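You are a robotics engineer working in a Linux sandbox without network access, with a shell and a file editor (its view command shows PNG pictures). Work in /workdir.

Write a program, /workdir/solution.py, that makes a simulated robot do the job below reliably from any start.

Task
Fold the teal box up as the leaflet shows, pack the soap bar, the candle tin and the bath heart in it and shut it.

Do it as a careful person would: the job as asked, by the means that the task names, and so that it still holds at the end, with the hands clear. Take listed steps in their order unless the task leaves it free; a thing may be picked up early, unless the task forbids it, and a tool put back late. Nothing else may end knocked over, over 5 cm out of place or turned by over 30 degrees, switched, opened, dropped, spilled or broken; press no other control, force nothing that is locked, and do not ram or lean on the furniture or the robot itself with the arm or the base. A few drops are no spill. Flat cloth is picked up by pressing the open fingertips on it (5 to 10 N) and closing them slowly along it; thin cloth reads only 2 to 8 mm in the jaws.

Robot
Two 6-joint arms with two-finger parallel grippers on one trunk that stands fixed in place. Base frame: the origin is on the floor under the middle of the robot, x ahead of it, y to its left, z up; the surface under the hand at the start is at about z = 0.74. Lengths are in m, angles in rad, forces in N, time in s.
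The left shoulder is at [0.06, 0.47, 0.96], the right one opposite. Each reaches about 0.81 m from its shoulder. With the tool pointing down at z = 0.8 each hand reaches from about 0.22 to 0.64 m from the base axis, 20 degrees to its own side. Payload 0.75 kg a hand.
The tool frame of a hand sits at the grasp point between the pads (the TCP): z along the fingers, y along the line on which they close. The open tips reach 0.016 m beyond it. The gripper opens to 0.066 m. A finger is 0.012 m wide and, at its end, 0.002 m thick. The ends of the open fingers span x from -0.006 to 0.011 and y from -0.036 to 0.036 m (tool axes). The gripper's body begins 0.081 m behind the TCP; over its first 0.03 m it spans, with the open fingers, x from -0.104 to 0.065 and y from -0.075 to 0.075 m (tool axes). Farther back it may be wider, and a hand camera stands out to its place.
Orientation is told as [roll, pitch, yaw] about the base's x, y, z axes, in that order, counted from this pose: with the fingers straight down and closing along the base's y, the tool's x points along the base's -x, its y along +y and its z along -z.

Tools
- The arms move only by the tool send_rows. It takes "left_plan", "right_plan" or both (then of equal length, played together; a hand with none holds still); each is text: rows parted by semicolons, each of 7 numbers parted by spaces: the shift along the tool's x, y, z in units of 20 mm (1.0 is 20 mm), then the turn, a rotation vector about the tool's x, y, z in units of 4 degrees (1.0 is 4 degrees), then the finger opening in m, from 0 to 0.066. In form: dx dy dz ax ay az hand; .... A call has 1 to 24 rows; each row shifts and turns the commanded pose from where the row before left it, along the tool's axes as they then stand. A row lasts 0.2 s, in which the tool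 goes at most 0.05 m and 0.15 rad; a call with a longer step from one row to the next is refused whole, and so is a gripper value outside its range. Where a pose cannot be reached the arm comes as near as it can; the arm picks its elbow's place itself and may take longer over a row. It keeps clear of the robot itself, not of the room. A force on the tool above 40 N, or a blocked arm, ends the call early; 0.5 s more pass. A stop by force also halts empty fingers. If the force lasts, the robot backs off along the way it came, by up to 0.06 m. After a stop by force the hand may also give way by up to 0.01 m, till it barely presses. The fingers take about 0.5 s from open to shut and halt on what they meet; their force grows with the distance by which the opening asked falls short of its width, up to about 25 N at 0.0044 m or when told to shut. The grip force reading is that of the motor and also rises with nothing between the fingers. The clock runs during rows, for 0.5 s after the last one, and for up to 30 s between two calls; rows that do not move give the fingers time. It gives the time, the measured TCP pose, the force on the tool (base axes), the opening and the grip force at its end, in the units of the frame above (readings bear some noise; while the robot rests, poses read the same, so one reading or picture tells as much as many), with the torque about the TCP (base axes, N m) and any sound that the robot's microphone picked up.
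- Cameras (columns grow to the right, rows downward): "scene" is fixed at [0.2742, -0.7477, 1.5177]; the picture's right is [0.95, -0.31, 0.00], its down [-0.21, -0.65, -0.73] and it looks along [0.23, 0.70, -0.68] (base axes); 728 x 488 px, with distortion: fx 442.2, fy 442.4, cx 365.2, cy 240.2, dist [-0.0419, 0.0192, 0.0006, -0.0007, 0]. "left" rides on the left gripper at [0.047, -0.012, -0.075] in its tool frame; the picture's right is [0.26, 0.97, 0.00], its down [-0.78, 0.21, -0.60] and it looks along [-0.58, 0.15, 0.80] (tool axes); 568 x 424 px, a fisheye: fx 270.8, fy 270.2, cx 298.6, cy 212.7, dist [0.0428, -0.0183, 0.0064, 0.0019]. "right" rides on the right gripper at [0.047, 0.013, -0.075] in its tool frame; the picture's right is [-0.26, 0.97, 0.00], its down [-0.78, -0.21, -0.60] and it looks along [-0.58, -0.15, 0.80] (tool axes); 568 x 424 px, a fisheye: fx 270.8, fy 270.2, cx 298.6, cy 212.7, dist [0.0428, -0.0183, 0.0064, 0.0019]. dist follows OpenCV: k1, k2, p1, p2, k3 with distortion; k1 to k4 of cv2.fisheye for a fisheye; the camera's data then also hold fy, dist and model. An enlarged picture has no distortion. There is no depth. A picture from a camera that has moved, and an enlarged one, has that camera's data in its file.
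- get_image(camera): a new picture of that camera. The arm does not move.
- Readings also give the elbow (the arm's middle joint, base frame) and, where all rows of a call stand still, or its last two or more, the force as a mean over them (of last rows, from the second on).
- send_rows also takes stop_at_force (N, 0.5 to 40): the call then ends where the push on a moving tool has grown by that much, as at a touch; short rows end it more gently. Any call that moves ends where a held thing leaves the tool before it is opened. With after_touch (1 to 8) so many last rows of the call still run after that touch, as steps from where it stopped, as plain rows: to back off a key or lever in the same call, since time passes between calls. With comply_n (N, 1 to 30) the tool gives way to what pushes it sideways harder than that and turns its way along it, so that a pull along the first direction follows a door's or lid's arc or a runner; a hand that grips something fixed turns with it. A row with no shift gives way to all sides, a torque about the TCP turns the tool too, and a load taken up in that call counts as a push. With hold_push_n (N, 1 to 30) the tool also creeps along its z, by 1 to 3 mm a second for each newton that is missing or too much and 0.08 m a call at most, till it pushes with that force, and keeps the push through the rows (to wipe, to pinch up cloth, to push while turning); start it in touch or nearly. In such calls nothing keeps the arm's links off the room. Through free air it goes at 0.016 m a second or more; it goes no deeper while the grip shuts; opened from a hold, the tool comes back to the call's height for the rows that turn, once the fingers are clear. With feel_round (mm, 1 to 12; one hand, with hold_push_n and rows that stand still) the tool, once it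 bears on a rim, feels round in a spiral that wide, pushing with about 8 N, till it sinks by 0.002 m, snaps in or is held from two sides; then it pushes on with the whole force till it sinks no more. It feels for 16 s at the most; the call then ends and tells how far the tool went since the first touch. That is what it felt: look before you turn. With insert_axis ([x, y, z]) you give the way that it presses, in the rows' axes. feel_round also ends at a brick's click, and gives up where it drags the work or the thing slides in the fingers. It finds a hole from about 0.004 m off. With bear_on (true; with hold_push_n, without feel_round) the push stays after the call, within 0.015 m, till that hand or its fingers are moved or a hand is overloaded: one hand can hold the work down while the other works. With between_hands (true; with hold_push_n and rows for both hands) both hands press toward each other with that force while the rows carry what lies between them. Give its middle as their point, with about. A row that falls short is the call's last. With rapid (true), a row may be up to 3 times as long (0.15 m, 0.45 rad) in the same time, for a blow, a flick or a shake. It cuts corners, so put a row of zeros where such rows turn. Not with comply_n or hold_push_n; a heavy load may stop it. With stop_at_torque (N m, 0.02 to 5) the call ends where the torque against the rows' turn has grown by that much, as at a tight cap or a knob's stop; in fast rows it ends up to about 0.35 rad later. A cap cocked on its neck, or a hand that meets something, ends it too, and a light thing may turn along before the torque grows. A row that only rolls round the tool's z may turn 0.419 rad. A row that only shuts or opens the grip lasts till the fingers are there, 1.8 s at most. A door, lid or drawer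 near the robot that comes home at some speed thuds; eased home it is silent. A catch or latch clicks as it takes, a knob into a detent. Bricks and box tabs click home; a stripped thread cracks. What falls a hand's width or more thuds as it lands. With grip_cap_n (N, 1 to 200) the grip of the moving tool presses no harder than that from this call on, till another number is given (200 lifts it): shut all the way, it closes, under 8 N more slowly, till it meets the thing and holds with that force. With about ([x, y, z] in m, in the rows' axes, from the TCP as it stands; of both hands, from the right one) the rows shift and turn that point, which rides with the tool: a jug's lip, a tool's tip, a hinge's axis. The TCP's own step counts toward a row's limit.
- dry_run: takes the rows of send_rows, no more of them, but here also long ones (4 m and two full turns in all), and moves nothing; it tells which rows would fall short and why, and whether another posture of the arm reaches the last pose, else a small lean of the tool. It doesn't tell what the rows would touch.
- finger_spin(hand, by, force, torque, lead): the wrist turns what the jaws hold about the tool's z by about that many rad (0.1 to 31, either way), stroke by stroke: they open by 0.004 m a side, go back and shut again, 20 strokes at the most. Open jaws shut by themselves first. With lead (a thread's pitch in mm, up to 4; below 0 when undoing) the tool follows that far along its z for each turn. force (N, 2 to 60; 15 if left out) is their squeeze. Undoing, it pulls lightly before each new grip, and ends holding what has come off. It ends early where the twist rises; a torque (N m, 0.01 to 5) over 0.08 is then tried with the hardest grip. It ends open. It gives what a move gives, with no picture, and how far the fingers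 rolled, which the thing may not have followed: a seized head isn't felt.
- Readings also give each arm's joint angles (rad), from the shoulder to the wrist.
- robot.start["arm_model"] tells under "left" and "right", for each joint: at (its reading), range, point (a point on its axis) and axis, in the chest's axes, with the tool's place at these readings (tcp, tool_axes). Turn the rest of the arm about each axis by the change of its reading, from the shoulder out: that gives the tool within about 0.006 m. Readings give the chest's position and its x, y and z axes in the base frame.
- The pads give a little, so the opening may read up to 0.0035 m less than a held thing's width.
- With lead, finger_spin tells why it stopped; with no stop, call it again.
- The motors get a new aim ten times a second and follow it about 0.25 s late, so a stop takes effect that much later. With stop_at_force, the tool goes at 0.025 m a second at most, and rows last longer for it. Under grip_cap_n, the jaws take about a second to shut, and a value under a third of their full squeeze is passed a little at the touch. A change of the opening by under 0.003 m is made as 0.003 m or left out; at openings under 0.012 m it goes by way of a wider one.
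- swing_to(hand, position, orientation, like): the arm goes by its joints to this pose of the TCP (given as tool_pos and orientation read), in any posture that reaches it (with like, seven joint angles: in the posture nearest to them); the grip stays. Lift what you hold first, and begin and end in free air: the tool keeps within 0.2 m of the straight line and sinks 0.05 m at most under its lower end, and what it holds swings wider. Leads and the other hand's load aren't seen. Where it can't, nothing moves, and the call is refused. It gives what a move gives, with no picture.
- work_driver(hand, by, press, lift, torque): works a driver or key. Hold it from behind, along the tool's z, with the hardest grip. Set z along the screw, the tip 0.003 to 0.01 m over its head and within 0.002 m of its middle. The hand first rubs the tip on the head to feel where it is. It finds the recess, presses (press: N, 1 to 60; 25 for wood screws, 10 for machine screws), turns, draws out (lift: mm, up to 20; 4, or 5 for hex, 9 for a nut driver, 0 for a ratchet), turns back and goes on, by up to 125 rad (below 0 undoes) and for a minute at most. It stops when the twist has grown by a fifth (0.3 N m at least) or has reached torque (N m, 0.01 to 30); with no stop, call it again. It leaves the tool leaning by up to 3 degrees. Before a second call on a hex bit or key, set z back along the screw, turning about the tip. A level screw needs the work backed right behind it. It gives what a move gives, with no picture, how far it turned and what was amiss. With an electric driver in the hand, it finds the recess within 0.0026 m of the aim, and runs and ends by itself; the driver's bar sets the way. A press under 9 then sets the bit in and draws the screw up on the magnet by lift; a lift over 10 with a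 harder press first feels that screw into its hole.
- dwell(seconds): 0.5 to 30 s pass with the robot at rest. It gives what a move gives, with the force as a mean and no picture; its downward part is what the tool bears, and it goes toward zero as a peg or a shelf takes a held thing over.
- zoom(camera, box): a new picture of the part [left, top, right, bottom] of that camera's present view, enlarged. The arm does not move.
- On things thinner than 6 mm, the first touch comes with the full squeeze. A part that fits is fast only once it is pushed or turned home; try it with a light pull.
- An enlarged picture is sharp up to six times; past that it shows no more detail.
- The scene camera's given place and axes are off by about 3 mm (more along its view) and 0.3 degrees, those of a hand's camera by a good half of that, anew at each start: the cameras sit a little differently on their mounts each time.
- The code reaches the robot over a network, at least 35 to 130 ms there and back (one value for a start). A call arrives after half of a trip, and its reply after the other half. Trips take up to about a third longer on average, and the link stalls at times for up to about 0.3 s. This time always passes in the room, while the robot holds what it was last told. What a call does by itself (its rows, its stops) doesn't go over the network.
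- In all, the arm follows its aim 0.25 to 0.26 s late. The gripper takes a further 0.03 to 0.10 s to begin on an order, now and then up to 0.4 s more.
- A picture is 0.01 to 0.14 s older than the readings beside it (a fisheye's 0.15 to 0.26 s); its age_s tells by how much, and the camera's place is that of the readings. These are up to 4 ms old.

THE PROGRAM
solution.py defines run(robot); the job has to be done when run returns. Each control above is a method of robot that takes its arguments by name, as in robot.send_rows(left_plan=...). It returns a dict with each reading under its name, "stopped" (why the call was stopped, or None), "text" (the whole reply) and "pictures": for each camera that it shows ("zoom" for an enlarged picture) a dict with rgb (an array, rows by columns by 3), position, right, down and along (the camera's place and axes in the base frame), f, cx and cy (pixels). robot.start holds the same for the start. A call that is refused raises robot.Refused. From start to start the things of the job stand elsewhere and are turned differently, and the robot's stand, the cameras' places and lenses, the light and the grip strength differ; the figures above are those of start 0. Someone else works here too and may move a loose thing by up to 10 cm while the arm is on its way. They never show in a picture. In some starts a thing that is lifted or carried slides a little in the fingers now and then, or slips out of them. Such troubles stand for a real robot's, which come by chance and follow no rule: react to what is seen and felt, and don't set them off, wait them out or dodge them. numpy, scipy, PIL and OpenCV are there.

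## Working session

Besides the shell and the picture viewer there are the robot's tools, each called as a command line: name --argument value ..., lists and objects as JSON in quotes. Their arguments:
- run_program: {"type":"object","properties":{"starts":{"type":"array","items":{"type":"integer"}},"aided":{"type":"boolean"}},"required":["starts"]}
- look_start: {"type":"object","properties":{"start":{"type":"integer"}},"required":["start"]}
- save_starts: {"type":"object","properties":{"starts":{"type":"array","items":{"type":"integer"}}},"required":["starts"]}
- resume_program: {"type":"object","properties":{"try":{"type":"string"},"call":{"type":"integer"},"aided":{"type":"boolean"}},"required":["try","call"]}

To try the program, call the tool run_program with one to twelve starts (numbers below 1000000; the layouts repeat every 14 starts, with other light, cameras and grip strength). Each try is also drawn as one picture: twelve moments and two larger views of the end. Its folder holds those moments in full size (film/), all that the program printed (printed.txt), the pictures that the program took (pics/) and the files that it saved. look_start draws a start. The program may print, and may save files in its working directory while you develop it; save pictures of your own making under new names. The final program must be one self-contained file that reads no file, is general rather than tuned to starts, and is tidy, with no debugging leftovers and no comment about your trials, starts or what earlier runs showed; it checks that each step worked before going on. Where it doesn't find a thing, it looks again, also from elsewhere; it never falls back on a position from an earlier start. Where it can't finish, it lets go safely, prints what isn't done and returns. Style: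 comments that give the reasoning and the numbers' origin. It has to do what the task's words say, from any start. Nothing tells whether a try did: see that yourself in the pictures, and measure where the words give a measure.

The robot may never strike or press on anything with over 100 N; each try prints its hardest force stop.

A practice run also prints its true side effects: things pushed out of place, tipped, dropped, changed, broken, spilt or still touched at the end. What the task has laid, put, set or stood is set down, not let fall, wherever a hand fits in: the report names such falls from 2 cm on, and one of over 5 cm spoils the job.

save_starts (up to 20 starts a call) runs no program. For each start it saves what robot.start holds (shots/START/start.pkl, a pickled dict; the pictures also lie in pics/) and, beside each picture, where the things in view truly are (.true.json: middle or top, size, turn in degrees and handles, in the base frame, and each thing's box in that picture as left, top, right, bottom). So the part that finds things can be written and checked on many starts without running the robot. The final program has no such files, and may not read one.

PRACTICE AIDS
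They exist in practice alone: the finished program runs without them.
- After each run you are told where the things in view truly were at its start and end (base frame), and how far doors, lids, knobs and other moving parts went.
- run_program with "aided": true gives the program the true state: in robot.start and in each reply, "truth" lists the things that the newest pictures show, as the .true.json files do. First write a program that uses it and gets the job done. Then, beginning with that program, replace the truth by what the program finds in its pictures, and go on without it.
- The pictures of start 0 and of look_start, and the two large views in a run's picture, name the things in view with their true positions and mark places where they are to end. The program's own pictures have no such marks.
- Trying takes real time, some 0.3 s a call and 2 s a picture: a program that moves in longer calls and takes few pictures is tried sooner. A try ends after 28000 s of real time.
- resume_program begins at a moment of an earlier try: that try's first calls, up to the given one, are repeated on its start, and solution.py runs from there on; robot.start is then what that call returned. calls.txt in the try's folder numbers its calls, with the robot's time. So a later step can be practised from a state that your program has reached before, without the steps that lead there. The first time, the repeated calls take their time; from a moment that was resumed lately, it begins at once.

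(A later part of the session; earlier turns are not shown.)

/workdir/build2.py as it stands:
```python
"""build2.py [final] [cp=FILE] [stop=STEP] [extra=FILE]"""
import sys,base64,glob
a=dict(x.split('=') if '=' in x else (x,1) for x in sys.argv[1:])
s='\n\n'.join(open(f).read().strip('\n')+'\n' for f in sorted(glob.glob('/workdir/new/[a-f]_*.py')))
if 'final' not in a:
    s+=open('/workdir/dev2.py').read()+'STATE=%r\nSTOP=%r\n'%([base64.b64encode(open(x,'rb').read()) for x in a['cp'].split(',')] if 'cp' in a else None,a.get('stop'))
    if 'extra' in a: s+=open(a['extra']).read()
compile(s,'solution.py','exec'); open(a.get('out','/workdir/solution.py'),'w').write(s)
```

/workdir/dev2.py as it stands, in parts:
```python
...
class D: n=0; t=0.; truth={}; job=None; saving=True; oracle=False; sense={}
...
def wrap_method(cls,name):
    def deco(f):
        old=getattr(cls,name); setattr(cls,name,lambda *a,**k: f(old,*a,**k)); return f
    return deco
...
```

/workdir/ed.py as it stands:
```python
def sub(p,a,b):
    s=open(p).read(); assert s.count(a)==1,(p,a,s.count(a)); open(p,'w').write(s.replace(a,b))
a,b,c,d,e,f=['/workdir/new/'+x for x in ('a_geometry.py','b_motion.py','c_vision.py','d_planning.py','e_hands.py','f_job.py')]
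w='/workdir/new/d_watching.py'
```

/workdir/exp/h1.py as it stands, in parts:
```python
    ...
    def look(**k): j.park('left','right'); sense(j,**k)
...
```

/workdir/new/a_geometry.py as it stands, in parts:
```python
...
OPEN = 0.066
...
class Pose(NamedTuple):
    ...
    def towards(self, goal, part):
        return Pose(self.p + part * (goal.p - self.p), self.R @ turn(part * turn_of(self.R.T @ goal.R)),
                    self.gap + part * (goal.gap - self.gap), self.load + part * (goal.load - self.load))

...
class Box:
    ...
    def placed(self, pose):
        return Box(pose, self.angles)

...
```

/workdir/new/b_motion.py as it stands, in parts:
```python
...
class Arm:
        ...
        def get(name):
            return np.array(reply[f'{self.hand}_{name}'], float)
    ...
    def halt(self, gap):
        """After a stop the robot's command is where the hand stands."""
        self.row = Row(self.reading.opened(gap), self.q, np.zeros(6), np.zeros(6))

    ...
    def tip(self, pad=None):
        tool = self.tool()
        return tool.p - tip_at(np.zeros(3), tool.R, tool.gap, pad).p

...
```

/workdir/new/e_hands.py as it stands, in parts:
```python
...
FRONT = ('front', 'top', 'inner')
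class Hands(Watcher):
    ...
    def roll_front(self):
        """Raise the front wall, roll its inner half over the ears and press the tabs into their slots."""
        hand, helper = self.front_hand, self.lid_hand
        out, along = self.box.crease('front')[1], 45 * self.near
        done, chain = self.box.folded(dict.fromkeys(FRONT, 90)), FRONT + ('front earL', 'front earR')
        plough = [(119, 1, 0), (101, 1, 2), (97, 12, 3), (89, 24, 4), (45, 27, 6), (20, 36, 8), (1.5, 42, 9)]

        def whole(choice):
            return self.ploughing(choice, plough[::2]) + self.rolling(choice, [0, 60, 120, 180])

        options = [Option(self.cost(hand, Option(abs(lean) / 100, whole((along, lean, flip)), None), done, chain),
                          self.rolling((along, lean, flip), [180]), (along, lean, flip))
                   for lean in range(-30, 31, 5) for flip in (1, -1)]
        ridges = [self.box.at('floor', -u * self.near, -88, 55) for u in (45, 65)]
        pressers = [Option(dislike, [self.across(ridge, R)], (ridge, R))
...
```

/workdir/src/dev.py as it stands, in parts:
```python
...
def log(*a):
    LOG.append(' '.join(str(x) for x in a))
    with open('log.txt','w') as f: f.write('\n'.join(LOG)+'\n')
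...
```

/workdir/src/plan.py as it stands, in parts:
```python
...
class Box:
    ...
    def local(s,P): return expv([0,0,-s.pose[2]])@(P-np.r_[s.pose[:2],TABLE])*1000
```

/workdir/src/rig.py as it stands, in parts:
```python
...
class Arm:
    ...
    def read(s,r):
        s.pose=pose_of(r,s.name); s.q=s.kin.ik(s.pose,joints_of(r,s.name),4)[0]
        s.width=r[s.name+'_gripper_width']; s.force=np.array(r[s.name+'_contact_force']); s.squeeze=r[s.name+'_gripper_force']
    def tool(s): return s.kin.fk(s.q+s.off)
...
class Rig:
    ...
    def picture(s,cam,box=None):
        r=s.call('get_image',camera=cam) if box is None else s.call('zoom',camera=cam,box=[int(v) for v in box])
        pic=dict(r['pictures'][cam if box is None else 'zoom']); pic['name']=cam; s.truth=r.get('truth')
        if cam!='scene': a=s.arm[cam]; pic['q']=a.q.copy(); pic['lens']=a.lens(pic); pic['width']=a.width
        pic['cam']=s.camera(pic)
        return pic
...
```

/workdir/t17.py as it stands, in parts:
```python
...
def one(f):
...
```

```bash
cd /workdir && cat > exp/k7.py <<'EOF'
@wrap_method(Job,'attempt')
def _(old,self,action,*a):
    if self.count['roll the front wall']>LIMIT: raise SystemExit
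    old(self,action,*a)
LIMIT=1
def patch(job):
    job.count.clear()
    for a in job.arms.values(): a.read(job.rig.robot.start); a.halt(OPEN)
    job.expected={'front':0,'top':2,'inner':20}; job.look()
EOF
python3 build2.py cp=runs/101_start239/cp0260.pkl stop="roll the front wall" extra=exp/k7.py
```

```text
(no output)
```

resume_program --try "100_start239" --call 263 --aided true

```text
start 239: the program ran to its end; ended at 609 s after 35 calls; force stops 0; side effects: none; picture: runs/102_start239/film.png
truly, at the start (base frame, m): teal box middle [0.387, 0.161, 0.741], turned -168.0 degrees; soap bar middle [0.552, 0.415, 0.752], turned 126.0 degrees; teal box inside top [0.387, 0.16, 0.743], turned -168.0 degrees; candle tin middle [0.442, -0.313, 0.753], turned 90.0 degrees; bath heart middle [0.461, 0.416, 0.751], turned -27.0 degrees; teal box right back ear middle [0.302, 0.024, 0.741], turned to 0.0 degrees (shut 90.0, open 0.0); teal box right lid wing middle [0.337, -0.088, 0.741], turned to 0.0 degrees (shut 90.0, open 0.0); teal box back wall middle [0.412, 0.047, 0.741], turned to -0.0 degrees (shut 90.0, open 0.0); teal box right side middle [0.277, 0.138, 0.741], turned to 0.0 degrees (shut 90.0, open 0.0); teal box lid middle [0.436, -0.063, 0.741], turned to 0.0 degrees (shut 90.0, open 0.0); teal box lid flap middle [0.459, -0.167, 0.741], turned to 0.0 degrees (shut 90.0, open 0.0); teal box left back ear middle [0.521, 0.071, 0.741], turned to 0.0 degrees (shut 90.0, open 0.0); teal box left lid wing middle [0.536, -0.044, 0.741], turned to 0.0 degrees (shut 90.0, open 0.0); teal box right front ear middle [0.253, 0.252, 0.741], turned to -0.0 degrees (shut 90.0, open 0.0); teal box inner wall middle [0.35, 0.332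, 0.741], turned to 0.0 degrees (shut 90.0, open 0.0); teal box left side middle [0.497, 0.185, 0.741], turned to 0.0 degrees (shut 90.0, open 0.0)
truly, at the end (base frame, m): teal box middle [0.403, -0.003, 0.742], turned 178.0 degrees; soap bar middle [0.552, 0.415, 0.752], turned 126.0 degrees; teal box inside top [0.403, -0.005, 0.743], turned 178.0 degrees; candle tin middle [0.56, -0.363, 0.753], turned 90.0 degrees; bath heart middle [0.455, 0.463, 0.751], turned -27.0 degrees; teal box wall top middle [0.405, 0.085, 0.793], turned to 79.6 degrees (shut 90.0, open 0.0); teal box front wall middle [0.405, 0.088, 0.767], turned to 89.5 degrees (shut 90.0, open 0.0); teal box inner wall middle [0.405, 0.081, 0.769], turned to 99.5 degrees (shut 90.0, open 0.0); teal box lid middle [0.396, -0.233, 0.741], turned to 0.0 degrees (shut 90.0, open 0.0); teal box lid flap middle [0.393, -0.34, 0.742], turned to 0.0 degrees (shut 90.0, open 0.0); teal box right lid wing middle [0.294, -0.233, 0.742], turned to 0.1 degrees (shut 90.0, open 0.0); teal box left lid wing middle [0.498, -0.239, 0.742], turned to 0.0 degrees (shut 90.0, open 0.0); teal box right back ear middle [0.342, -0.089, 0.768], turned to 92.2 degrees (shut 90.0, open 0.0); teal box back wall middle [0.4, -0.121, 0.741], turned to -0.0 degrees (shut 90.0, open 0.0); teal box right side middle [0.316, -0.001, 0.767], turned to 88.8 degrees (shut 90.0, open 0.0); teal box left back ear middle [0.458, -0.093, 0.767], turned to 90.4 degrees (shut 90.0, open 0.0)
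truly, parts that move: teal box right back ear turns from 90 (shut) to 0 (open) degrees: 0 at the start, -51.3 to 172 on the way, 92.2 at the end; teal box right lid wing turns from 90 (shut) to 0 (open) degrees: 0 at the start, 0 to 0.1 on the way, 0.1 at the end; teal box back wall turns from 90 (shut) to 0 (open) degrees: -0 at the start, -0.2 to 0.2 on the way, -0 at the end; teal box right side turns from 90 (shut) to 0 (open) degrees: 0 at the start, 0 to 152.7 on the way, 88.8 at the end; teal box lid turns from 90 (shut) to 0 (open) degrees: 0 at the start, -0.2 to 0 on the way, 0 at the end; teal box lid flap turns from 90 (shut) to 0 (open) degrees: 0 at the start, 0 to 0 on the way, 0 at the end; teal box left back ear turns from 90 (shut) to 0 (open) degrees: 0 at the start, -63.3 to 172 on the way, 90.4 at the end; teal box left lid wing turns from 90 (shut) to 0 (open) degrees: 0 at the start, 0 to 0.1 on the way, 0 at the end
```

```bash
cd /workdir && cut -c1-190 runs/102_start239/moves.txt | head -24
```

```text
#261 travel:1322 | l uvz [  40 -212  245] err [-1  1  1] F [ 1  0 -2] w 65.9 sq 0 | r uvz [ 41 284 246] err [ 1 -1  2] F [-2 -1 -1] w 63.6 sq 0 front -0 top 0 inner 25
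==   look #263 533s (401,4,-177.7) w0.002 e(0,-1,0.8) front 4/-0 top 3/0 inner 10/25 soap(551,417)e3 candle(564,-361)e5 bath(455,467)e4
== #263 roll the front wall fold_front
==    plan roll_front:1767 l other_arm=0.04
#265 travel:1322 | l uvz [  45 -181   87] err [ 0 -2  6] F [ 1 -1  1] w 65.9 sq 0 | r uvz [45 42 73] err [ 0 -2 -1] F [-2 -3  0] w 0.0 sq 26
   #266 wrongness 0.000 approach:1483
#267 roll_front:1778 | l uvz [  41 -181   24] err [ 4 -2  3] F [-1  1  2] w 65.9 sq 0 | r uvz [47 43  5] err [-2 -3 -2] F [-1 -1  2] w 0.0 sq 25 front -0 top 0 inner 25
#268 roll_front:1779 | l uvz [  47 -183   21] err [-2  0  0] F [ 1 -1  0] w 65.9 sq 0 | r uvz [47 42  2] err [-1 -2 -2] F [-6 -5 24] w 0.0 sq 26 front 0 top 0 inner 25
#269 roll_front:1781 | l uvz [ 46 -63  64] err [-1 -3  2] F [-3  9  2] w 65.9 sq 0 front 90 top 1 inner 26
#270 roll_front:1783 | l uvz [  44 -178   43] err [ 1 -2  2] F [-1  1  2] w 35.9 sq 0 front 45 top 1 inner 26
#271 roll_front:1786 | l uvz [ 49 -88  52] err [-4 -1  0] F [-3  6  8] w 36.3 sq 1 front 91 top 14 inner 50
#272 roll_front:1786 | l uvz [ 49 -82  49] err [-4  0 -2] F [-1  2  6] w 26.3 sq 1 front 91 top 48 inner 55
#273 roll_front:1786 | l uvz [ 50 -80  39] err [-5 -1 -6] F [-1  3  6] w 22.2 sq 2 front 90 top 83 inner 53
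   #274 stop: stopped in row 6 (left hand): the held thing left the tool; the commanded pose is now the measured one
#275 roll_front:1786 | l uvz [ 47 -79  21] err [-2 -1 -5] F [-1  8 10] w 23.7 sq 6 front 90 top 97 inner 60
#276 pinch:1796 | l uvz [ 43 -77   9] err [ 2 -2  0] F [-2  6 10] w 27.8 sq 4 front 90 top 97 inner 61
#277 pinch:1796 | l uvz [ 42 -86  10] err [ 3 -2  1] F [0 0 5] w 8.5 sq 23 front 90 top 71 inner 109
#278 let_up:1519 | r uvz [42 46 78] err [ 0  1 -4] F [ 0  1 -2] w 0.0 sq 26 front 90 top 71 inner 109
#281 travel:1322 | r uvz [-67 -49  83] err [2 3 1] F [-4 -2  2] w 0.0 sq 26 front 90 top 71 inner 109
#282 seat_tabs:1811 | r uvz [-64 -97  64] err [-1  1  0] F [-4 -4  3] w 0.0 sq 26 front 90 top 71 inner 109
#283 seat_tabs:1817 | r uvz [-66 -98  52] err [ 1  1 -4] F [-1  1 15] w 0.0 sq 26 front 90 top 71 inner 109
#284 pinch:1796 | l uvz [ 43 -87   9] err [ 2 -1  1] F [ 1 -3  1] w 13.7 sq 1 front 90 top 78 inner 102
#285 seat_tabs:1817 | r uvz [-66 -98  52] err [ 1  2 -4] F [-2 -1  1] w 0.0 sq 26 front 90 top 78 inner 101
#286 pinch:1796 | l uvz [ 43 -87  10] err [ 2 -1  1] F [ 2  0 -1] w 13.3 sq 0 front 90 top 78 inner 101
```

```bash
cd /workdir && cat > exp/k8.py <<'EOF'
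def patch(job):
    for h,a in job.arms.items():
        a.read(job.rig.robot.start); tip=a.tip()
        log(h,tip*1000,'uv',job.box.placed(np.array([.401,.004,np.radians(-177.7)])).local(tip),a.force,a.width,'z',a.tool().R[:,2]*10,'y',a.tool().R[:,1]*10)
    for c in ('left','right','scene'): job.picture(c); log({k:v for k,v in D.now.items() if k in FRONT})
    log([(t['name'],t['centre']) for t in D.truth.values() if 'front wall' in t['name'] or 'back wall' in t['name']])
    raise SystemExit
EOF
python3 build2.py cp=runs/101_start239/cp0260.pkl extra=exp/k8.py; sed -n 1,14p runs/102_start239/calls.txt | tr '\n' ';';  sed -n 262,280p runs/102_start239/calls.txt | tr '\n' ';'
```

```text
1 4.9 s send_rows;2 8.0 s send_rows;3 8.1 s get_image;4 8.2 s get_image;5 8.3 s get_image;6 11.6 s send_rows;7 11.6 s get_image;8 11.7 s get_image;9 14.0 s send_rows;10 14.1 s get_image;11 14.2 s get_image;12 17.7 s send_rows;13 17.7 s get_image;14 17.8 s get_image;262 532.2 s get_image;263 532.3 s get_image;264 533.3 s send_rows;265 533.4 s get_image;266 533.5 s get_image;267 540.9 s send_rows;268 546.0 s send_rows;269 546.0 s get_image;270 548.2 s send_rows;271 549.6 s send_rows;272 553.2 s send_rows;273 557.0 s send_rows;274 560.4 s send_rows;275 562.1 s send_rows;276 563.9 s send_rows;277 566.3 s send_rows;278 567.1 s send_rows;279 569.0 s send_rows;280 570.8 s send_rows;
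```

resume_program --try "100_start239" --call 269 --aided true

```text
start 239: the program ran to its end; ended at 551 s after 3 calls; force stops 0; side effects: flat box is still touched; flat box right front ear is still touched; picture: runs/103_start239/film.png
truly, at the start (base frame, m): teal box middle [0.387, 0.161, 0.741], turned -168.0 degrees; soap bar middle [0.552, 0.415, 0.752], turned 126.0 degrees; teal box inside top [0.387, 0.16, 0.743], turned -168.0 degrees; candle tin middle [0.442, -0.313, 0.753], turned 90.0 degrees; bath heart middle [0.461, 0.416, 0.751], turned -27.0 degrees; teal box right back ear middle [0.302, 0.024, 0.741], turned to 0.0 degrees (shut 90.0, open 0.0); teal box right lid wing middle [0.337, -0.088, 0.741], turned to 0.0 degrees (shut 90.0, open 0.0); teal box back wall middle [0.412, 0.047, 0.741], turned to -0.0 degrees (shut 90.0, open 0.0); teal box right side middle [0.277, 0.138, 0.741], turned to 0.0 degrees (shut 90.0, open 0.0); teal box lid middle [0.436, -0.063, 0.741], turned to 0.0 degrees (shut 90.0, open 0.0); teal box lid flap middle [0.459, -0.167, 0.741], turned to 0.0 degrees (shut 90.0, open 0.0); teal box left back ear middle [0.521, 0.071, 0.741], turned to 0.0 degrees (shut 90.0, open 0.0); teal box left lid wing middle [0.536, -0.044, 0.741], turned to 0.0 degrees (shut 90.0, open 0.0); teal box right front ear middle [0.253, 0.252, 0.741], turned to -0.0 degrees (shut 90.0, open 0.0); teal box inner wall middle [0.35, 0.332, 0.741], turned to 0.0 degrees (shut 90.0, open 0.0); teal box left side middle [0.497, 0.185, 0.741], turned to 0.0 degrees (shut 90.0, open 0.0)
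truly, at the end (base frame, m): teal box middle [0.4, 0.005, 0.741], turned -178.0 degrees; soap bar middle [0.552, 0.415, 0.752], turned 126.0 degrees; teal box inside top [0.4, 0.004, 0.743], turned -178.0 degrees; candle tin middle [0.56, -0.363, 0.753], turned 90.0 degrees; bath heart middle [0.455, 0.463, 0.751], turned -27.0 degrees; teal box right back ear middle [0.343, -0.083, 0.769], turned to 92.3 degrees (shut 90.0, open 0.0); teal box right front ear middle [0.338, 0.081, 0.769], turned to 111.1 degrees (shut 90.0, open 0.0); teal box right side middle [0.312, 0.003, 0.767], turned to 86.7 degrees (shut 90.0, open 0.0); teal box back wall middle [0.403, -0.112, 0.741], turned to 0.0 degrees (shut 90.0, open 0.0); teal box front wall middle [0.397, 0.123, 0.742], turned to 0.7 degrees (shut 90.0, open 0.0); teal box left back ear middle [0.461, -0.081, 0.767], turned to 90.5 degrees (shut 90.0, open 0.0); teal box left front ear middle [0.455, 0.096, 0.767], turned to 89.3 degrees (shut 90.0, open 0.0); teal box inner wall middle [0.396, 0.166, 0.766], turned to 52.3 degrees (shut 90.0, open 0.0); teal box wall top middle [0.396, 0.151, 0.743], turned to 11.0 degrees (shut 90.0, open 0.0); teal box left side middle [0.487, 0.008, 0.767], turned to 90.0 degrees (shut 90.0, open 0.0); teal box lid middle [0.406, -0.224, 0.742], turned to -0.0 degrees (shut 90.0, open 0.0)
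truly, parts that move: teal box right back ear turns from 90 (shut) to 0 (open) degrees: 0 at the start, 0 to 92.3 on the way, 92.3 at the end; teal box right lid wing turns from 90 (shut) to 0 (open) degrees: 0 at the start, 0 to 0.1 on the way, 0.1 at the end; teal box back wall turns from 90 (shut) to 0 (open) degrees: -0 at the start, -0 to -0 on the way, 0 at the end; teal box right side turns from 90 (shut) to 0 (open) degrees: 0 at the start, 0 to 88 on the way, 86.7 at the end; teal box lid turns from 90 (shut) to 0 (open) degrees: 0 at the start, 0 to 0 on the way, -0 at the end; teal box lid flap turns from 90 (shut) to 0 (open) degrees: 0 at the start, 0 to 0 on the way, 0 at the end; teal box left back ear turns from 90 (shut) to 0 (open) degrees: 0 at the start, 0 to 90.5 on the way, 90.5 at the end; teal box left lid wing turns from 90 (shut) to 0 (open) degrees: 0 at the start, 0 to 0 on the way, 0 at the end
```

```bash
cd /workdir && cat runs/103_start239/log.txt; ls runs/103_start239/pics | tail -8
```

```text
left [344.4  55.9 808.2] uv [ 54.5 -54.2] [-2.5  3.   0.3] 0.0659 z [ 0.2 -5.8 -8.1] y [-0.2  8.1 -5.8]
right [355.8 -40.3 742.2] uv [46.9 42.5] [-1.3 -2.6 29.1] 0.0 z [-0.2  1.6 -9.9] y [ 9.7 -2.4 -0.6]
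{'front': 0.7, 'inner': 52.3, 'top': 11.0}
{'front': 0.7, 'inner': 52.3, 'top': 11.0}
{'front': 0.7, 'inner': 52.3, 'top': 11.0}
[('teal box back wall', [0.403, -0.112, 0.741]), ('teal box front wall', [0.397, 0.123, 0.742])]
stopped on purpose
end #263 0 s {('fold the sideL', 'preparing'): 4, 'fold the sideL': 3, 'roll the front wall': 3}
314_left.json
314_left.png
315_right.json
315_right.png
316_scene.json
316_scene.png
```

```bash
cd /workdir && cat > exp/k9.py <<'EOF'
PATH=None
@wrap_method(Rig,'move')
def _(old,self,paths,*a,**k):
    if k.get('speed')==0.08 and k.get('rest')==3:
        (h,p),=paths.items()
        q=[p[0]]
        for x,y in zip(p,p[1:]):
            n=int(np.ceil(np.linalg.norm(x.p-y.p)/0.016)); q+=[x.towards(y,(i+1)/n) for i in range(n)]
        for x in q[2:]: old(self,{h:x},speed=0.08,learn=False)
        raise SystemExit
    old(self,paths,*a,**k)
def patch(job):
    job.count.clear()
    for a in job.arms.values(): a.read(job.rig.robot.start); a.halt(OPEN)
    job.expected={'front':0,'top':2,'inner':20}; job.look()
EOF
python3 build2.py cp=runs/101_start239/cp0260.pkl stop="roll the front wall" extra=exp/k9.py
```

```text
(no output)
```

resume_program --try "100_start239" --call 263 --aided true

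```text
start 239: the program ran to its end; ended at 557 s after 18 calls; force stops 0; side effects: flat box is still touched; flat box front is still touched; picture: runs/104_start239/film.png
truly, at the start (base frame, m): teal box middle [0.387, 0.161, 0.741], turned -168.0 degrees; soap bar middle [0.552, 0.415, 0.752], turned 126.0 degrees; teal box inside top [0.387, 0.16, 0.743], turned -168.0 degrees; candle tin middle [0.442, -0.313, 0.753], turned 90.0 degrees; bath heart middle [0.461, 0.416, 0.751], turned -27.0 degrees; teal box right back ear middle [0.302, 0.024, 0.741], turned to 0.0 degrees (shut 90.0, open 0.0); teal box right lid wing middle [0.337, -0.088, 0.741], turned to 0.0 degrees (shut 90.0, open 0.0); teal box back wall middle [0.412, 0.047, 0.741], turned to -0.0 degrees (shut 90.0, open 0.0); teal box right side middle [0.277, 0.138, 0.741], turned to 0.0 degrees (shut 90.0, open 0.0); teal box lid middle [0.436, -0.063, 0.741], turned to 0.0 degrees (shut 90.0, open 0.0); teal box lid flap middle [0.459, -0.167, 0.741], turned to 0.0 degrees (shut 90.0, open 0.0); teal box left back ear middle [0.521, 0.071, 0.741], turned to 0.0 degrees (shut 90.0, open 0.0); teal box left lid wing middle [0.536, -0.044, 0.741], turned to 0.0 degrees (shut 90.0, open 0.0); teal box right front ear middle [0.253, 0.252, 0.741], turned to -0.0 degrees (shut 90.0, open 0.0); teal box inner wall middle [0.35, 0.332, 0.741], turned to 0.0 degrees (shut 90.0, open 0.0); teal box left side middle [0.497, 0.185, 0.741], turned to 0.0 degrees (shut 90.0, open 0.0)
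truly, at the end (base frame, m): teal box middle [0.402, 0.006, 0.741], turned -179.0 degrees; soap bar middle [0.552, 0.415, 0.752], turned 126.0 degrees; teal box inside top [0.402, 0.004, 0.743], turned -179.0 degrees; candle tin middle [0.56, -0.363, 0.753], turned 90.0 degrees; bath heart middle [0.455, 0.463, 0.751], turned -27.0 degrees; teal box right back ear middle [0.345, -0.083, 0.768], turned to 92.3 degrees (shut 90.0, open 0.0); teal box inner wall middle [0.4, 0.084, 0.821], turned to 26.3 degrees (shut 90.0, open 0.0); teal box right front ear middle [0.341, 0.086, 0.768], turned to 102.1 degrees (shut 90.0, open 0.0); teal box wall top middle [0.4, 0.096, 0.796], turned to 1.4 degrees (shut 90.0, open 0.0); teal box right side middle [0.314, 0.004, 0.767], turned to 87.7 degrees (shut 90.0, open 0.0); teal box front wall middle [0.4, 0.097, 0.767], turned to 90.9 degrees (shut 90.0, open 0.0); teal box back wall middle [0.404, -0.111, 0.741], turned to 0.1 degrees (shut 90.0, open 0.0); teal box left back ear middle [0.462, -0.081, 0.767], turned to 90.5 degrees (shut 90.0, open 0.0); teal box left front ear middle [0.458, 0.089, 0.767], turned to 102.0 degrees (shut 90.0, open 0.0); teal box left side middle [0.488, 0.008, 0.767], turned to 89.7 degrees (shut 90.0, open 0.0); teal box lid middle [0.407, -0.223, 0.742], turned to -0.1 degrees (shut 90.0, open 0.0)
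truly, parts that move: teal box right back ear turns from 90 (shut) to 0 (open) degrees: 0 at the start, 0 to 92.3 on the way, 92.3 at the end; teal box right lid wing turns from 90 (shut) to 0 (open) degrees: 0 at the start, 0 to 0.1 on the way, 0.1 at the end; teal box back wall turns from 90 (shut) to 0 (open) degrees: -0 at the start, -0 to 0.1 on the way, 0.1 at the end; teal box right side turns from 90 (shut) to 0 (open) degrees: 0 at the start, 0 to 88 on the way, 87.7 at the end; teal box lid turns from 90 (shut) to 0 (open) degrees: 0 at the start, -0.1 to 0 on the way, -0.1 at the end; teal box lid flap turns from 90 (shut) to 0 (open) degrees: 0 at the start, 0 to 0 on the way, 0 at the end; teal box left back ear turns from 90 (shut) to 0 (open) degrees: 0 at the start, 0 to 90.5 on the way, 90.5 at the end; teal box left lid wing turns from 90 (shut) to 0 (open) degrees: 0 at the start, 0 to 0 on the way, 0 at the end
```

```bash
cd /workdir && cut -c1-190 runs/104_start239/moves.txt | tail -14
cat > /tmp/e.py <<'EOF'
from ed import *
sub(e, """        plough = [(119, 1, 0), (101, 1, 2), (97, 12, 3), (89, 24, 4), (45, 27, 6), (20, 36, 8), (1.5, 42, 9)]
""", """        # The finger first lifts along an arc about the front crease, so that this gives way and not the pried one.
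        plough = [(119, 1, 0), (101, 1, 2), (97, 12, 3), (92, 28, 2), (84, 44, 2), (72, 58, 2), (34, 33, 5),
                  (18, 38, 8), (1.5, 42, 9)]
""")
EOF
PYTHONPATH=.:$PYTHONPATH python3 /tmp/e.py; python3 build2.py cp=runs/101_start239/cp0260.pkl stop="roll the front wall" extra=exp/k9.py
```

```text
#267 _:2636 | l uvz [  42 -181   24] err [ 3 -2  3] F [-1  1  2] w 65.9 sq 0 | r uvz [46 43  7] err [-1 -2  0] F [1 0 0] w 0.0 sq 25 front -0 top 0 inner 25
#268 _:2636 | l uvz [  48 -184   21] err [-3  1  0] F [ 0 -1  1] w 65.9 sq 0 | r uvz [46 43  2] err [-1 -3 -2] F [-7 -7 26] w 0.0 sq 26 front 0 top 0 inner 25
#269 _:2634 | l uvz [  47 -159   24] err [-1 -7  3] F [-1  2  1] w 65.9 sq 0 front 0 top 0 inner 25
#270 _:2634 | l uvz [  48 -155   32] err [-3 -6  1] F [-1  1 -3] w 65.9 sq 0 front 3 top 2 inner 28
#271 _:2634 | l uvz [  47 -147   46] err [-2 -6  2] F [ 0  1 -1] w 65.9 sq 0 front 6 top 4 inner 35
#272 _:2634 | l uvz [  46 -136   47] err [-1 -3  2] F [-2  6  1] w 65.9 sq 0 front 11 top 7 inner 39
#273 _:2634 | l uvz [  43 -128   46] err [2 4 0] F [-3 12  2] w 65.9 sq 0 front 16 top 9 inner 43
#274 _:2634 | l uvz [  41 -111   48] err [4 2 2] F [-1  9  4] w 65.9 sq 0 front 36 top 2 inner 26
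#275 _:2634 | l uvz [ 46 -92  54] err [-1 -5  3] F [-1  5  2] w 65.9 sq 0 front 56 top 1 inner 26
#276 _:2634 | l uvz [ 46 -78  61] err [-1 -7  5] F [0 4 0] w 65.9 sq 0 front 78 top 1 inner 26
#277 _:2634 | l uvz [ 48 -69  63] err [-3 -7  4] F [-1  6  0] w 65.9 sq 0 front 90 top 1 inner 26
#278 _:2634 | l uvz [ 47 -67  63] err [-2  1  1] F [-7 16  5] w 65.9 sq 0 front 91 top 1 inner 26
== stopped on purpose
== end #278 557 s {}
```

resume_program --try "100_start239" --call 263 --aided true

```text
start 239: the program ran to its end; ended at 561 s after 23 calls; force stops 0; side effects: flat box is still touched; flat box right front ear is still touched; picture: runs/105_start239/film.png
truly, at the start (base frame, m): teal box middle [0.387, 0.161, 0.741], turned -168.0 degrees; soap bar middle [0.552, 0.415, 0.752], turned 126.0 degrees; teal box inside top [0.387, 0.16, 0.743], turned -168.0 degrees; candle tin middle [0.442, -0.313, 0.753], turned 90.0 degrees; bath heart middle [0.461, 0.416, 0.751], turned -27.0 degrees; teal box right back ear middle [0.302, 0.024, 0.741], turned to 0.0 degrees (shut 90.0, open 0.0); teal box right lid wing middle [0.337, -0.088, 0.741], turned to 0.0 degrees (shut 90.0, open 0.0); teal box back wall middle [0.412, 0.047, 0.741], turned to -0.0 degrees (shut 90.0, open 0.0); teal box right side middle [0.277, 0.138, 0.741], turned to 0.0 degrees (shut 90.0, open 0.0); teal box lid middle [0.436, -0.063, 0.741], turned to 0.0 degrees (shut 90.0, open 0.0); teal box lid flap middle [0.459, -0.167, 0.741], turned to 0.0 degrees (shut 90.0, open 0.0); teal box left back ear middle [0.521, 0.071, 0.741], turned to 0.0 degrees (shut 90.0, open 0.0); teal box left lid wing middle [0.536, -0.044, 0.741], turned to 0.0 degrees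 (shut 90.0, open 0.0); teal box right front ear middle [0.253, 0.252, 0.741], turned to -0.0 degrees (shut 90.0, open 0.0); teal box inner wall middle [0.35, 0.332, 0.741], turned to 0.0 degrees (shut 90.0, open 0.0); teal box left side middle [0.497, 0.185, 0.741], turned to 0.0 degrees (shut 90.0, open 0.0)
truly, at the end (base frame, m): teal box middle [0.401, 0.006, 0.741], turned -178.0 degrees; soap bar middle [0.552, 0.415, 0.752], turned 126.0 degrees; teal box inside top [0.401, 0.005, 0.743], turned -178.0 degrees; candle tin middle [0.56, -0.363, 0.753], turned 90.0 degrees; bath heart middle [0.455, 0.463, 0.751], turned -27.0 degrees; teal box right back ear middle [0.344, -0.082, 0.769], turned to 92.3 degrees (shut 90.0, open 0.0); teal box right front ear middle [0.337, 0.08, 0.769], turned to 115.2 degrees (shut 90.0, open 0.0); teal box right side middle [0.313, 0.004, 0.767], turned to 85.8 degrees (shut 90.0, open 0.0); teal box back wall middle [0.404, -0.111, 0.741], turned to 0.0 degrees (shut 90.0, open 0.0); teal box front wall middle [0.398, 0.124, 0.744], turned to 5.2 degrees (shut 90.0, open 0.0); teal box left back ear middle [0.461, -0.08, 0.767], turned to 90.5 degrees (shut 90.0, open 0.0); teal box inner wall middle [0.397, 0.165, 0.77], turned to 63.6 degrees (shut 90.0, open 0.0); teal box left front ear middle [0.456, 0.097, 0.767], turned to 89.3 degrees (shut 90.0, open 0.0); teal box wall top middle [0.397, 0.152, 0.746], turned to -0.2 degrees (shut 90.0, open 0.0); teal box left side middle [0.488, 0.009, 0.767], turned to 90.0 degrees (shut 90.0, open 0.0); teal box lid middle [0.407, -0.223, 0.742], turned to -0.0 degrees (shut 90.0, open 0.0)
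truly, parts that move: teal box right back ear turns from 90 (shut) to 0 (open) degrees: 0 at the start, 0 to 92.3 on the way, 92.3 at the end; teal box right lid wing turns from 90 (shut) to 0 (open) degrees: 0 at the start, 0 to 0.1 on the way, 0.1 at the end; teal box back wall turns from 90 (shut) to 0 (open) degrees: -0 at the start, -0 to -0 on the way, 0 at the end; teal box right side turns from 90 (shut) to 0 (open) degrees: 0 at the start, 0 to 88 on the way, 85.8 at the end; teal box lid turns from 90 (shut) to 0 (open) degrees: 0 at the start, 0 to 0 on the way, -0 at the end; teal box lid flap turns from 90 (shut) to 0 (open) degrees: 0 at the start, 0 to 0 on the way, 0 at the end; teal box left back ear turns from 90 (shut) to 0 (open) degrees: 0 at the start, 0 to 90.5 on the way, 90.5 at the end; teal box left lid wing turns from 90 (shut) to 0 (open) degrees: 0 at the start, 0 to 0 on the way, 0 at the end
```

```bash
cd /workdir && cut -c1-190 runs/105_start239/moves.txt | tail -22
```

```text
==    plan roll_front:1769 l other_arm=0.04
#265 _:2638 | l uvz [  45 -181   87] err [ 0 -3  6] F [0 0 1] w 65.9 sq 0 | r uvz [44 42 72] err [ 1 -2 -1] F [-2 -4  0] w 0.0 sq 26
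   #266 wrongness 0.000 approach:1483
#267 _:2638 | l uvz [  43 -181   24] err [ 2 -2  4] F [-2  1  2] w 65.9 sq 0 | r uvz [46 42  7] err [-1 -2  0] F [1 0 0] w 0.0 sq 25 front -0 top 0 inner 25
#268 _:2638 | l uvz [  46 -184   21] err [-1  0  0] F [ 0 -1  1] w 65.9 sq 0 | r uvz [46 42  2] err [-1 -2 -2] F [-6 -6 25] w 0.0 sq 26 front 0 top 0 inner 25
#269 _:2636 | l uvz [  47 -160   23] err [-2 -5  2] F [-1  2  1] w 65.9 sq 0 front 0 top 0 inner 25
#270 _:2636 | l uvz [  48 -156   32] err [-2 -5  0] F [-1  1 -3] w 65.9 sq 0 front 2 top 2 inner 28
#271 _:2636 | l uvz [  47 -154   40] err [-2 -5  0] F [ 1  0 -3] w 65.9 sq 0 front 5 top 2 inner 29
#272 _:2636 | l uvz [  47 -153   48] err [-2 -3  0] F [ 0  1 -3] w 65.9 sq 0 front 7 top 3 inner 31
#273 _:2636 | l uvz [  47 -150   56] err [-2 -3  0] F [-1  1 -3] w 65.9 sq 0 front 10 top 4 inner 33
#274 _:2636 | l uvz [  47 -147   63] err [-2 -2 -1] F [ 0  0 -3] w 65.9 sq 0 front 12 top 6 inner 36
#275 _:2636 | l uvz [  47 -142   69] err [-2 -1 -2] F [-1  1 -4] w 65.9 sq 0 front 16 top 7 inner 39
#276 _:2636 | l uvz [  47 -136   76] err [-2  0 -2] F [ 0  1 -4] w 65.9 sq 0 front 20 top 7 inner 40
#277 _:2636 | l uvz [  45 -124   72] err [0 1 2] F [-4  6  3] w 65.9 sq 0 front 16 top 13 inner 61
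#278 _:2636 | l uvz [  44 -110   65] err [ 1 -1  3] F [-3  5  3] w 65.9 sq 0 front 16 top 13 inner 90
#279 _:2636 | l uvz [ 44 -97  57] err [ 1 -2  4] F [-2  5  2] w 65.9 sq 0 front 15 top 12 inner 120
#280 _:2636 | l uvz [ 46 -84  61] err [-1 -7  5] F [-1  4  2] w 65.9 sq 0 front 12 top 10 inner 127
#281 _:2636 | l uvz [ 54 -69  64] err [ -8 -13   6] F [-2  2  1] w 65.9 sq 0 front 5 top -0 inner 68
#282 _:2636 | l uvz [ 53 -62  67] err [ -7 -13   7] F [-2  2  0] w 65.9 sq 0 front 5 top -0 inner 64
#283 _:2636 | l uvz [ 55 -52  69] err [ -9 -14   7] F [-2  3  1] w 65.9 sq 0 front 5 top -0 inner 64
== stopped on purpose
== end #283 561 s {}
```

```bash
cd /workdir && cp new_100/e_hands.py new/e_hands.py && sed -n 60,255p new/a_geometry.py
```

```text
def cos_sin(degrees):
    return np.cos(np.radians(degrees)), np.sin(np.radians(degrees))


def compass(vector):
    return np.degrees(np.arctan2(vector[1], vector[0]))


def other(hand):
    return HANDS[1 - HANDS.index(hand)]


class Pose(NamedTuple):
    """A goal for a hand: TCP, tool axes, finger opening, and the force and torque that it is to exert there."""
    p: np.ndarray
    R: np.ndarray
    gap: float = 0.
    load: np.ndarray = np.zeros(6)

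    def moved(self, shift):
        """Shifted, and without load."""
        return Pose(self.p + shift, self.R, self.gap)

    def above(self, height):
        return self.moved(UP * height)

    def slack(self):
        return self.above(0)

    def opened(self, gap):
        return self._replace(gap=gap)

    def pushing(self, point, force):
        return self._replace(load=self.load + np.r_[force, np.cross(point - self.p, force)])

    def towards(self, goal, part):
        return Pose(self.p + part * (goal.p - self.p), self.R @ turn(part * turn_of(self.R.T @ goal.R)),
                    self.gap + part * (goal.gap - self.gap), self.load + part * (goal.load - self.load))

    def apart(self, goal):
        """Distance and angle to another pose."""
        return np.linalg.norm(goal.p - self.p), np.linalg.norm(turn_of(self.R.T @ goal.R))


def pointing(heading, lean, roll=0.):
    """Tool axes with the fingers leaning from straight down towards a compass heading."""
    return turn(UP * np.radians(heading)) @ turn([0, -np.radians(lean), 0]) @ HANGING @ turn(UP * np.radians(roll))


def closing(line, lean=0., flip=1, down=-UP):
    """Tool axes that close along a line; the fingers point `down` as far as they can, then lean about that line."""
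    y = unit(line) * flip
    z = turn(unit(line) * np.radians(lean)) @ unit(down - y * (y @ down))
    return np.c_[np.cross(y, z), y, z]


def tip_at(point, R, gap=0., pad=None):
    """Pose with the middle of the finger ends at a point; with `pad`, the end of the finger that faces that way."""
    offset = R @ [TIP_X, 0, TIP]
    if pad is not None:
        offset = offset - R[:, 1] * np.sign(R[:, 1] @ pad) * gap / 2
    return Pose(point - offset, R, gap)


def corner_drop(R, pad=None):
    """How far the lowest corner of a leaning finger end (about 10 by 2 mm) lies under the point placed by tip_at."""
    across = abs(R[2, 1]) if pad is None else max(0, R[2, 1] * np.sign(R[:, 1] @ pad))
    return 0.0052 * abs(R[2, 0]) + 0.0017 * across


# ---------------------------------------------------------------- the box

HALF = 0.0015     # half the thickness of the board


class Panel(NamedTuple):
    parent: str
    crease: np.ndarray     # a point on the crease that joins it to its parent
    axis: np.ndarray       # it folds up about this direction
    outline: np.ndarray


def blank_panels():
    """The die-cut blank, measured in enlarged pictures: u across (+u is side 'R'), v from the front to the lid."""
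    def mirrored(points):
        return [(-u, v) for u, v in points[::-1]]

    def add(name, parent, crease, outward, points):
        panels[name] = Panel(parent, np.r_[crease, 0] / 1000, np.cross(np.r_[outward, 0], UP),
                             np.c_[points, np.zeros(len(points))] / 1000)

    panels = {}
    for name, parent, v, half in (
            ('floor', None, 0, [(86.5, -91.5), (86.5, 91.5)]),
            ('front', 'floor', -91.5, [(87.5, -142.6), (87.5, -91.5)]),
            ('top', 'front', -142.6, [(83.5, -149.3), (83.5, -142.6)]),
            ('inner', 'top', -149.3,
             [(29.5, -197.3), (32, -200.3), (62, -200.3), (64.8, -197.3), (80.2, -197.3), (83.3, -149.3)]),
            ('back', 'floor', 91.5, [(86.3, 91.5), (86.3, 142.6)]),
            ('lid', 'back', 142.6, [(81.9, 142.6), (81.9, 315.6)]),
            ('flap', 'lid', 315.6, [(76.5, 315.6), (64.8, 357.6)])):
        add(name, parent, (0, v), (0, np.sign(v)), half + mirrored(half))
    for sign, side, arrange in ((1, 'R', list), (-1, 'L', mirrored)):
        add('side' + side, 'floor', (86.5 * sign, 0), (sign, 0),
            arrange([(86.5, -88.3), (136.8, -88.3), (136.8, 88.3), (86.5, 88.3)]))
        add('front ear' + side, 'side' + side, (112 * sign, -88.3), (0, -1),
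            arrange([(89.7, -146.8), (124.9, -146.8), (134.8, -127.3), (134.8, -88.3), (89.7, -88.3)]))
        add('back ear' + side, 'side' + side, (112 * sign, 88.3), (0, 1),
            arrange([(89.7, 88.3), (134.8, 88.3), (134.8, 126), (124.9, 146), (89.7, 146)]))
        add('wing' + side, 'lid', (81.9 * sign, 229), (sign, 0),
            arrange([(81.9, 148.3), (90.3, 150.6), (98.8, 156.3), (107.3, 165.7), (115.8, 179), (124.2, 195.4),
                     (124.2, 291.2), (81.9, 308)]))
    return panels


PANELS = blank_panels()
PANEL_LOW = np.array([panel.outline.min(0) for panel in PANELS.values()])
PANEL_HIGH = np.array([panel.outline.max(0) for panel in PANELS.values()])


class Box:
    """The floor's place on the table (x, y, yaw in rad) and the creases' angles (0 flat, 90 folded)."""

    def __init__(self, pose, angles=()):
        self.pose = np.array(pose, float)
        self.angles = {**dict.fromkeys(PANELS, 0.), **dict(angles)}
        self.frames = {'floor': (np.r_[self.pose[:2], TABLE + HALF], turn(UP * self.pose[2]))}
        for name, panel in PANELS.items():
            if panel.parent:
                origin, R = self.frames[panel.parent]
                fold = turn(panel.axis * np.radians(self.angles[name]))
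                self.frames[name] = origin + R @ (panel.crease - fold @ panel.crease), R @ fold

    def __getitem__(self, name):
        return self.angles[name]

    def folded(self, angles=(), **more):
        return Box(self.pose, {**self.angles, **dict(angles), **more})

    def placed(self, pose):
        return Box(pose, self.angles)

    def at(self, name, u, v, w=0.):
        """The point of a panel that lies at (u, v) on the flat blank, w mm towards the inside from mid-board."""
        origin, R = self.frames[name]
        return origin + R @ [u, v, w] / 1000

    def axes(self, name):
        return self.frames[name][1]

    @property
    def lid_angle(self):
        """Between the lid and the table."""
        return self['back'] + self['lid']

    def local(self, point):
        """(u, v) in mm of a point over the table."""
        return ((np.r_[point[:2], 0] - self.frames['floor'][0]) @ self.axes('floor'))[:2] * 1000

    def crease(self, name, along=0.):
        """A point `along` mm on a panel's crease, and there the parent's outward direction and inner normal."""
        panel = PANELS[name]
        origin, R = self.frames[panel.parent]
        return origin + R @ (panel.crease + np.abs(panel.axis) * along / 1000), R @ np.cross(UP, panel.axis), R[:, 2]

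    def corners(self):
        return np.vstack([origin + PANELS[name].outline @ R.T for name, (origin, R) in self.frames.items()])

    def distance(self, points, leave_out=()):
        """From each point to the nearest panel, taken as its bounding rectangle."""
        nearest = np.full(points.shape[:-1], 1.)
        for (name, (origin, R)), low, high in zip(self.frames.items(), PANEL_LOW, PANEL_HIGH):
            if name not in leave_out:
                local = (points - origin) @ R
                nearest = np.minimum(nearest, np.linalg.norm(local - np.clip(local, low, high), axis=-1))
        return nearest


def depth_of(name):
    """From a panel's crease to its far edge."""
    panel = PANELS[name]
    return ((panel.outline - panel.crease) @ np.cross(UP, panel.axis)).max()


def rim_pieces(length):
    """The outlines in pieces: start, end, outward direction, panel number, and whether the piece is a cut edge."""
    pieces = []
    for number, (name, panel) in enumerate(PANELS.items()):
        creases = [p for p in PANELS.values() if p.parent == name or (p is panel and p.parent)]
        for a, b in zip(panel.outline, np.roll(panel.outline, -1, 0)):
            cut = not any(np.abs(np.cross([a - p.crease, b - p.crease], p.axis)).max() < 1e-4 for p in creases)
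            points = np.linspace(a, b, int(np.linalg.norm(b - a) / length) + 2)
            pieces += [(p, q, np.cross(unit(b - a), UP), number, cut) for p, q in zip(points, points[1:])]
    return [np.array(column) for column in zip(*pieces)]
```

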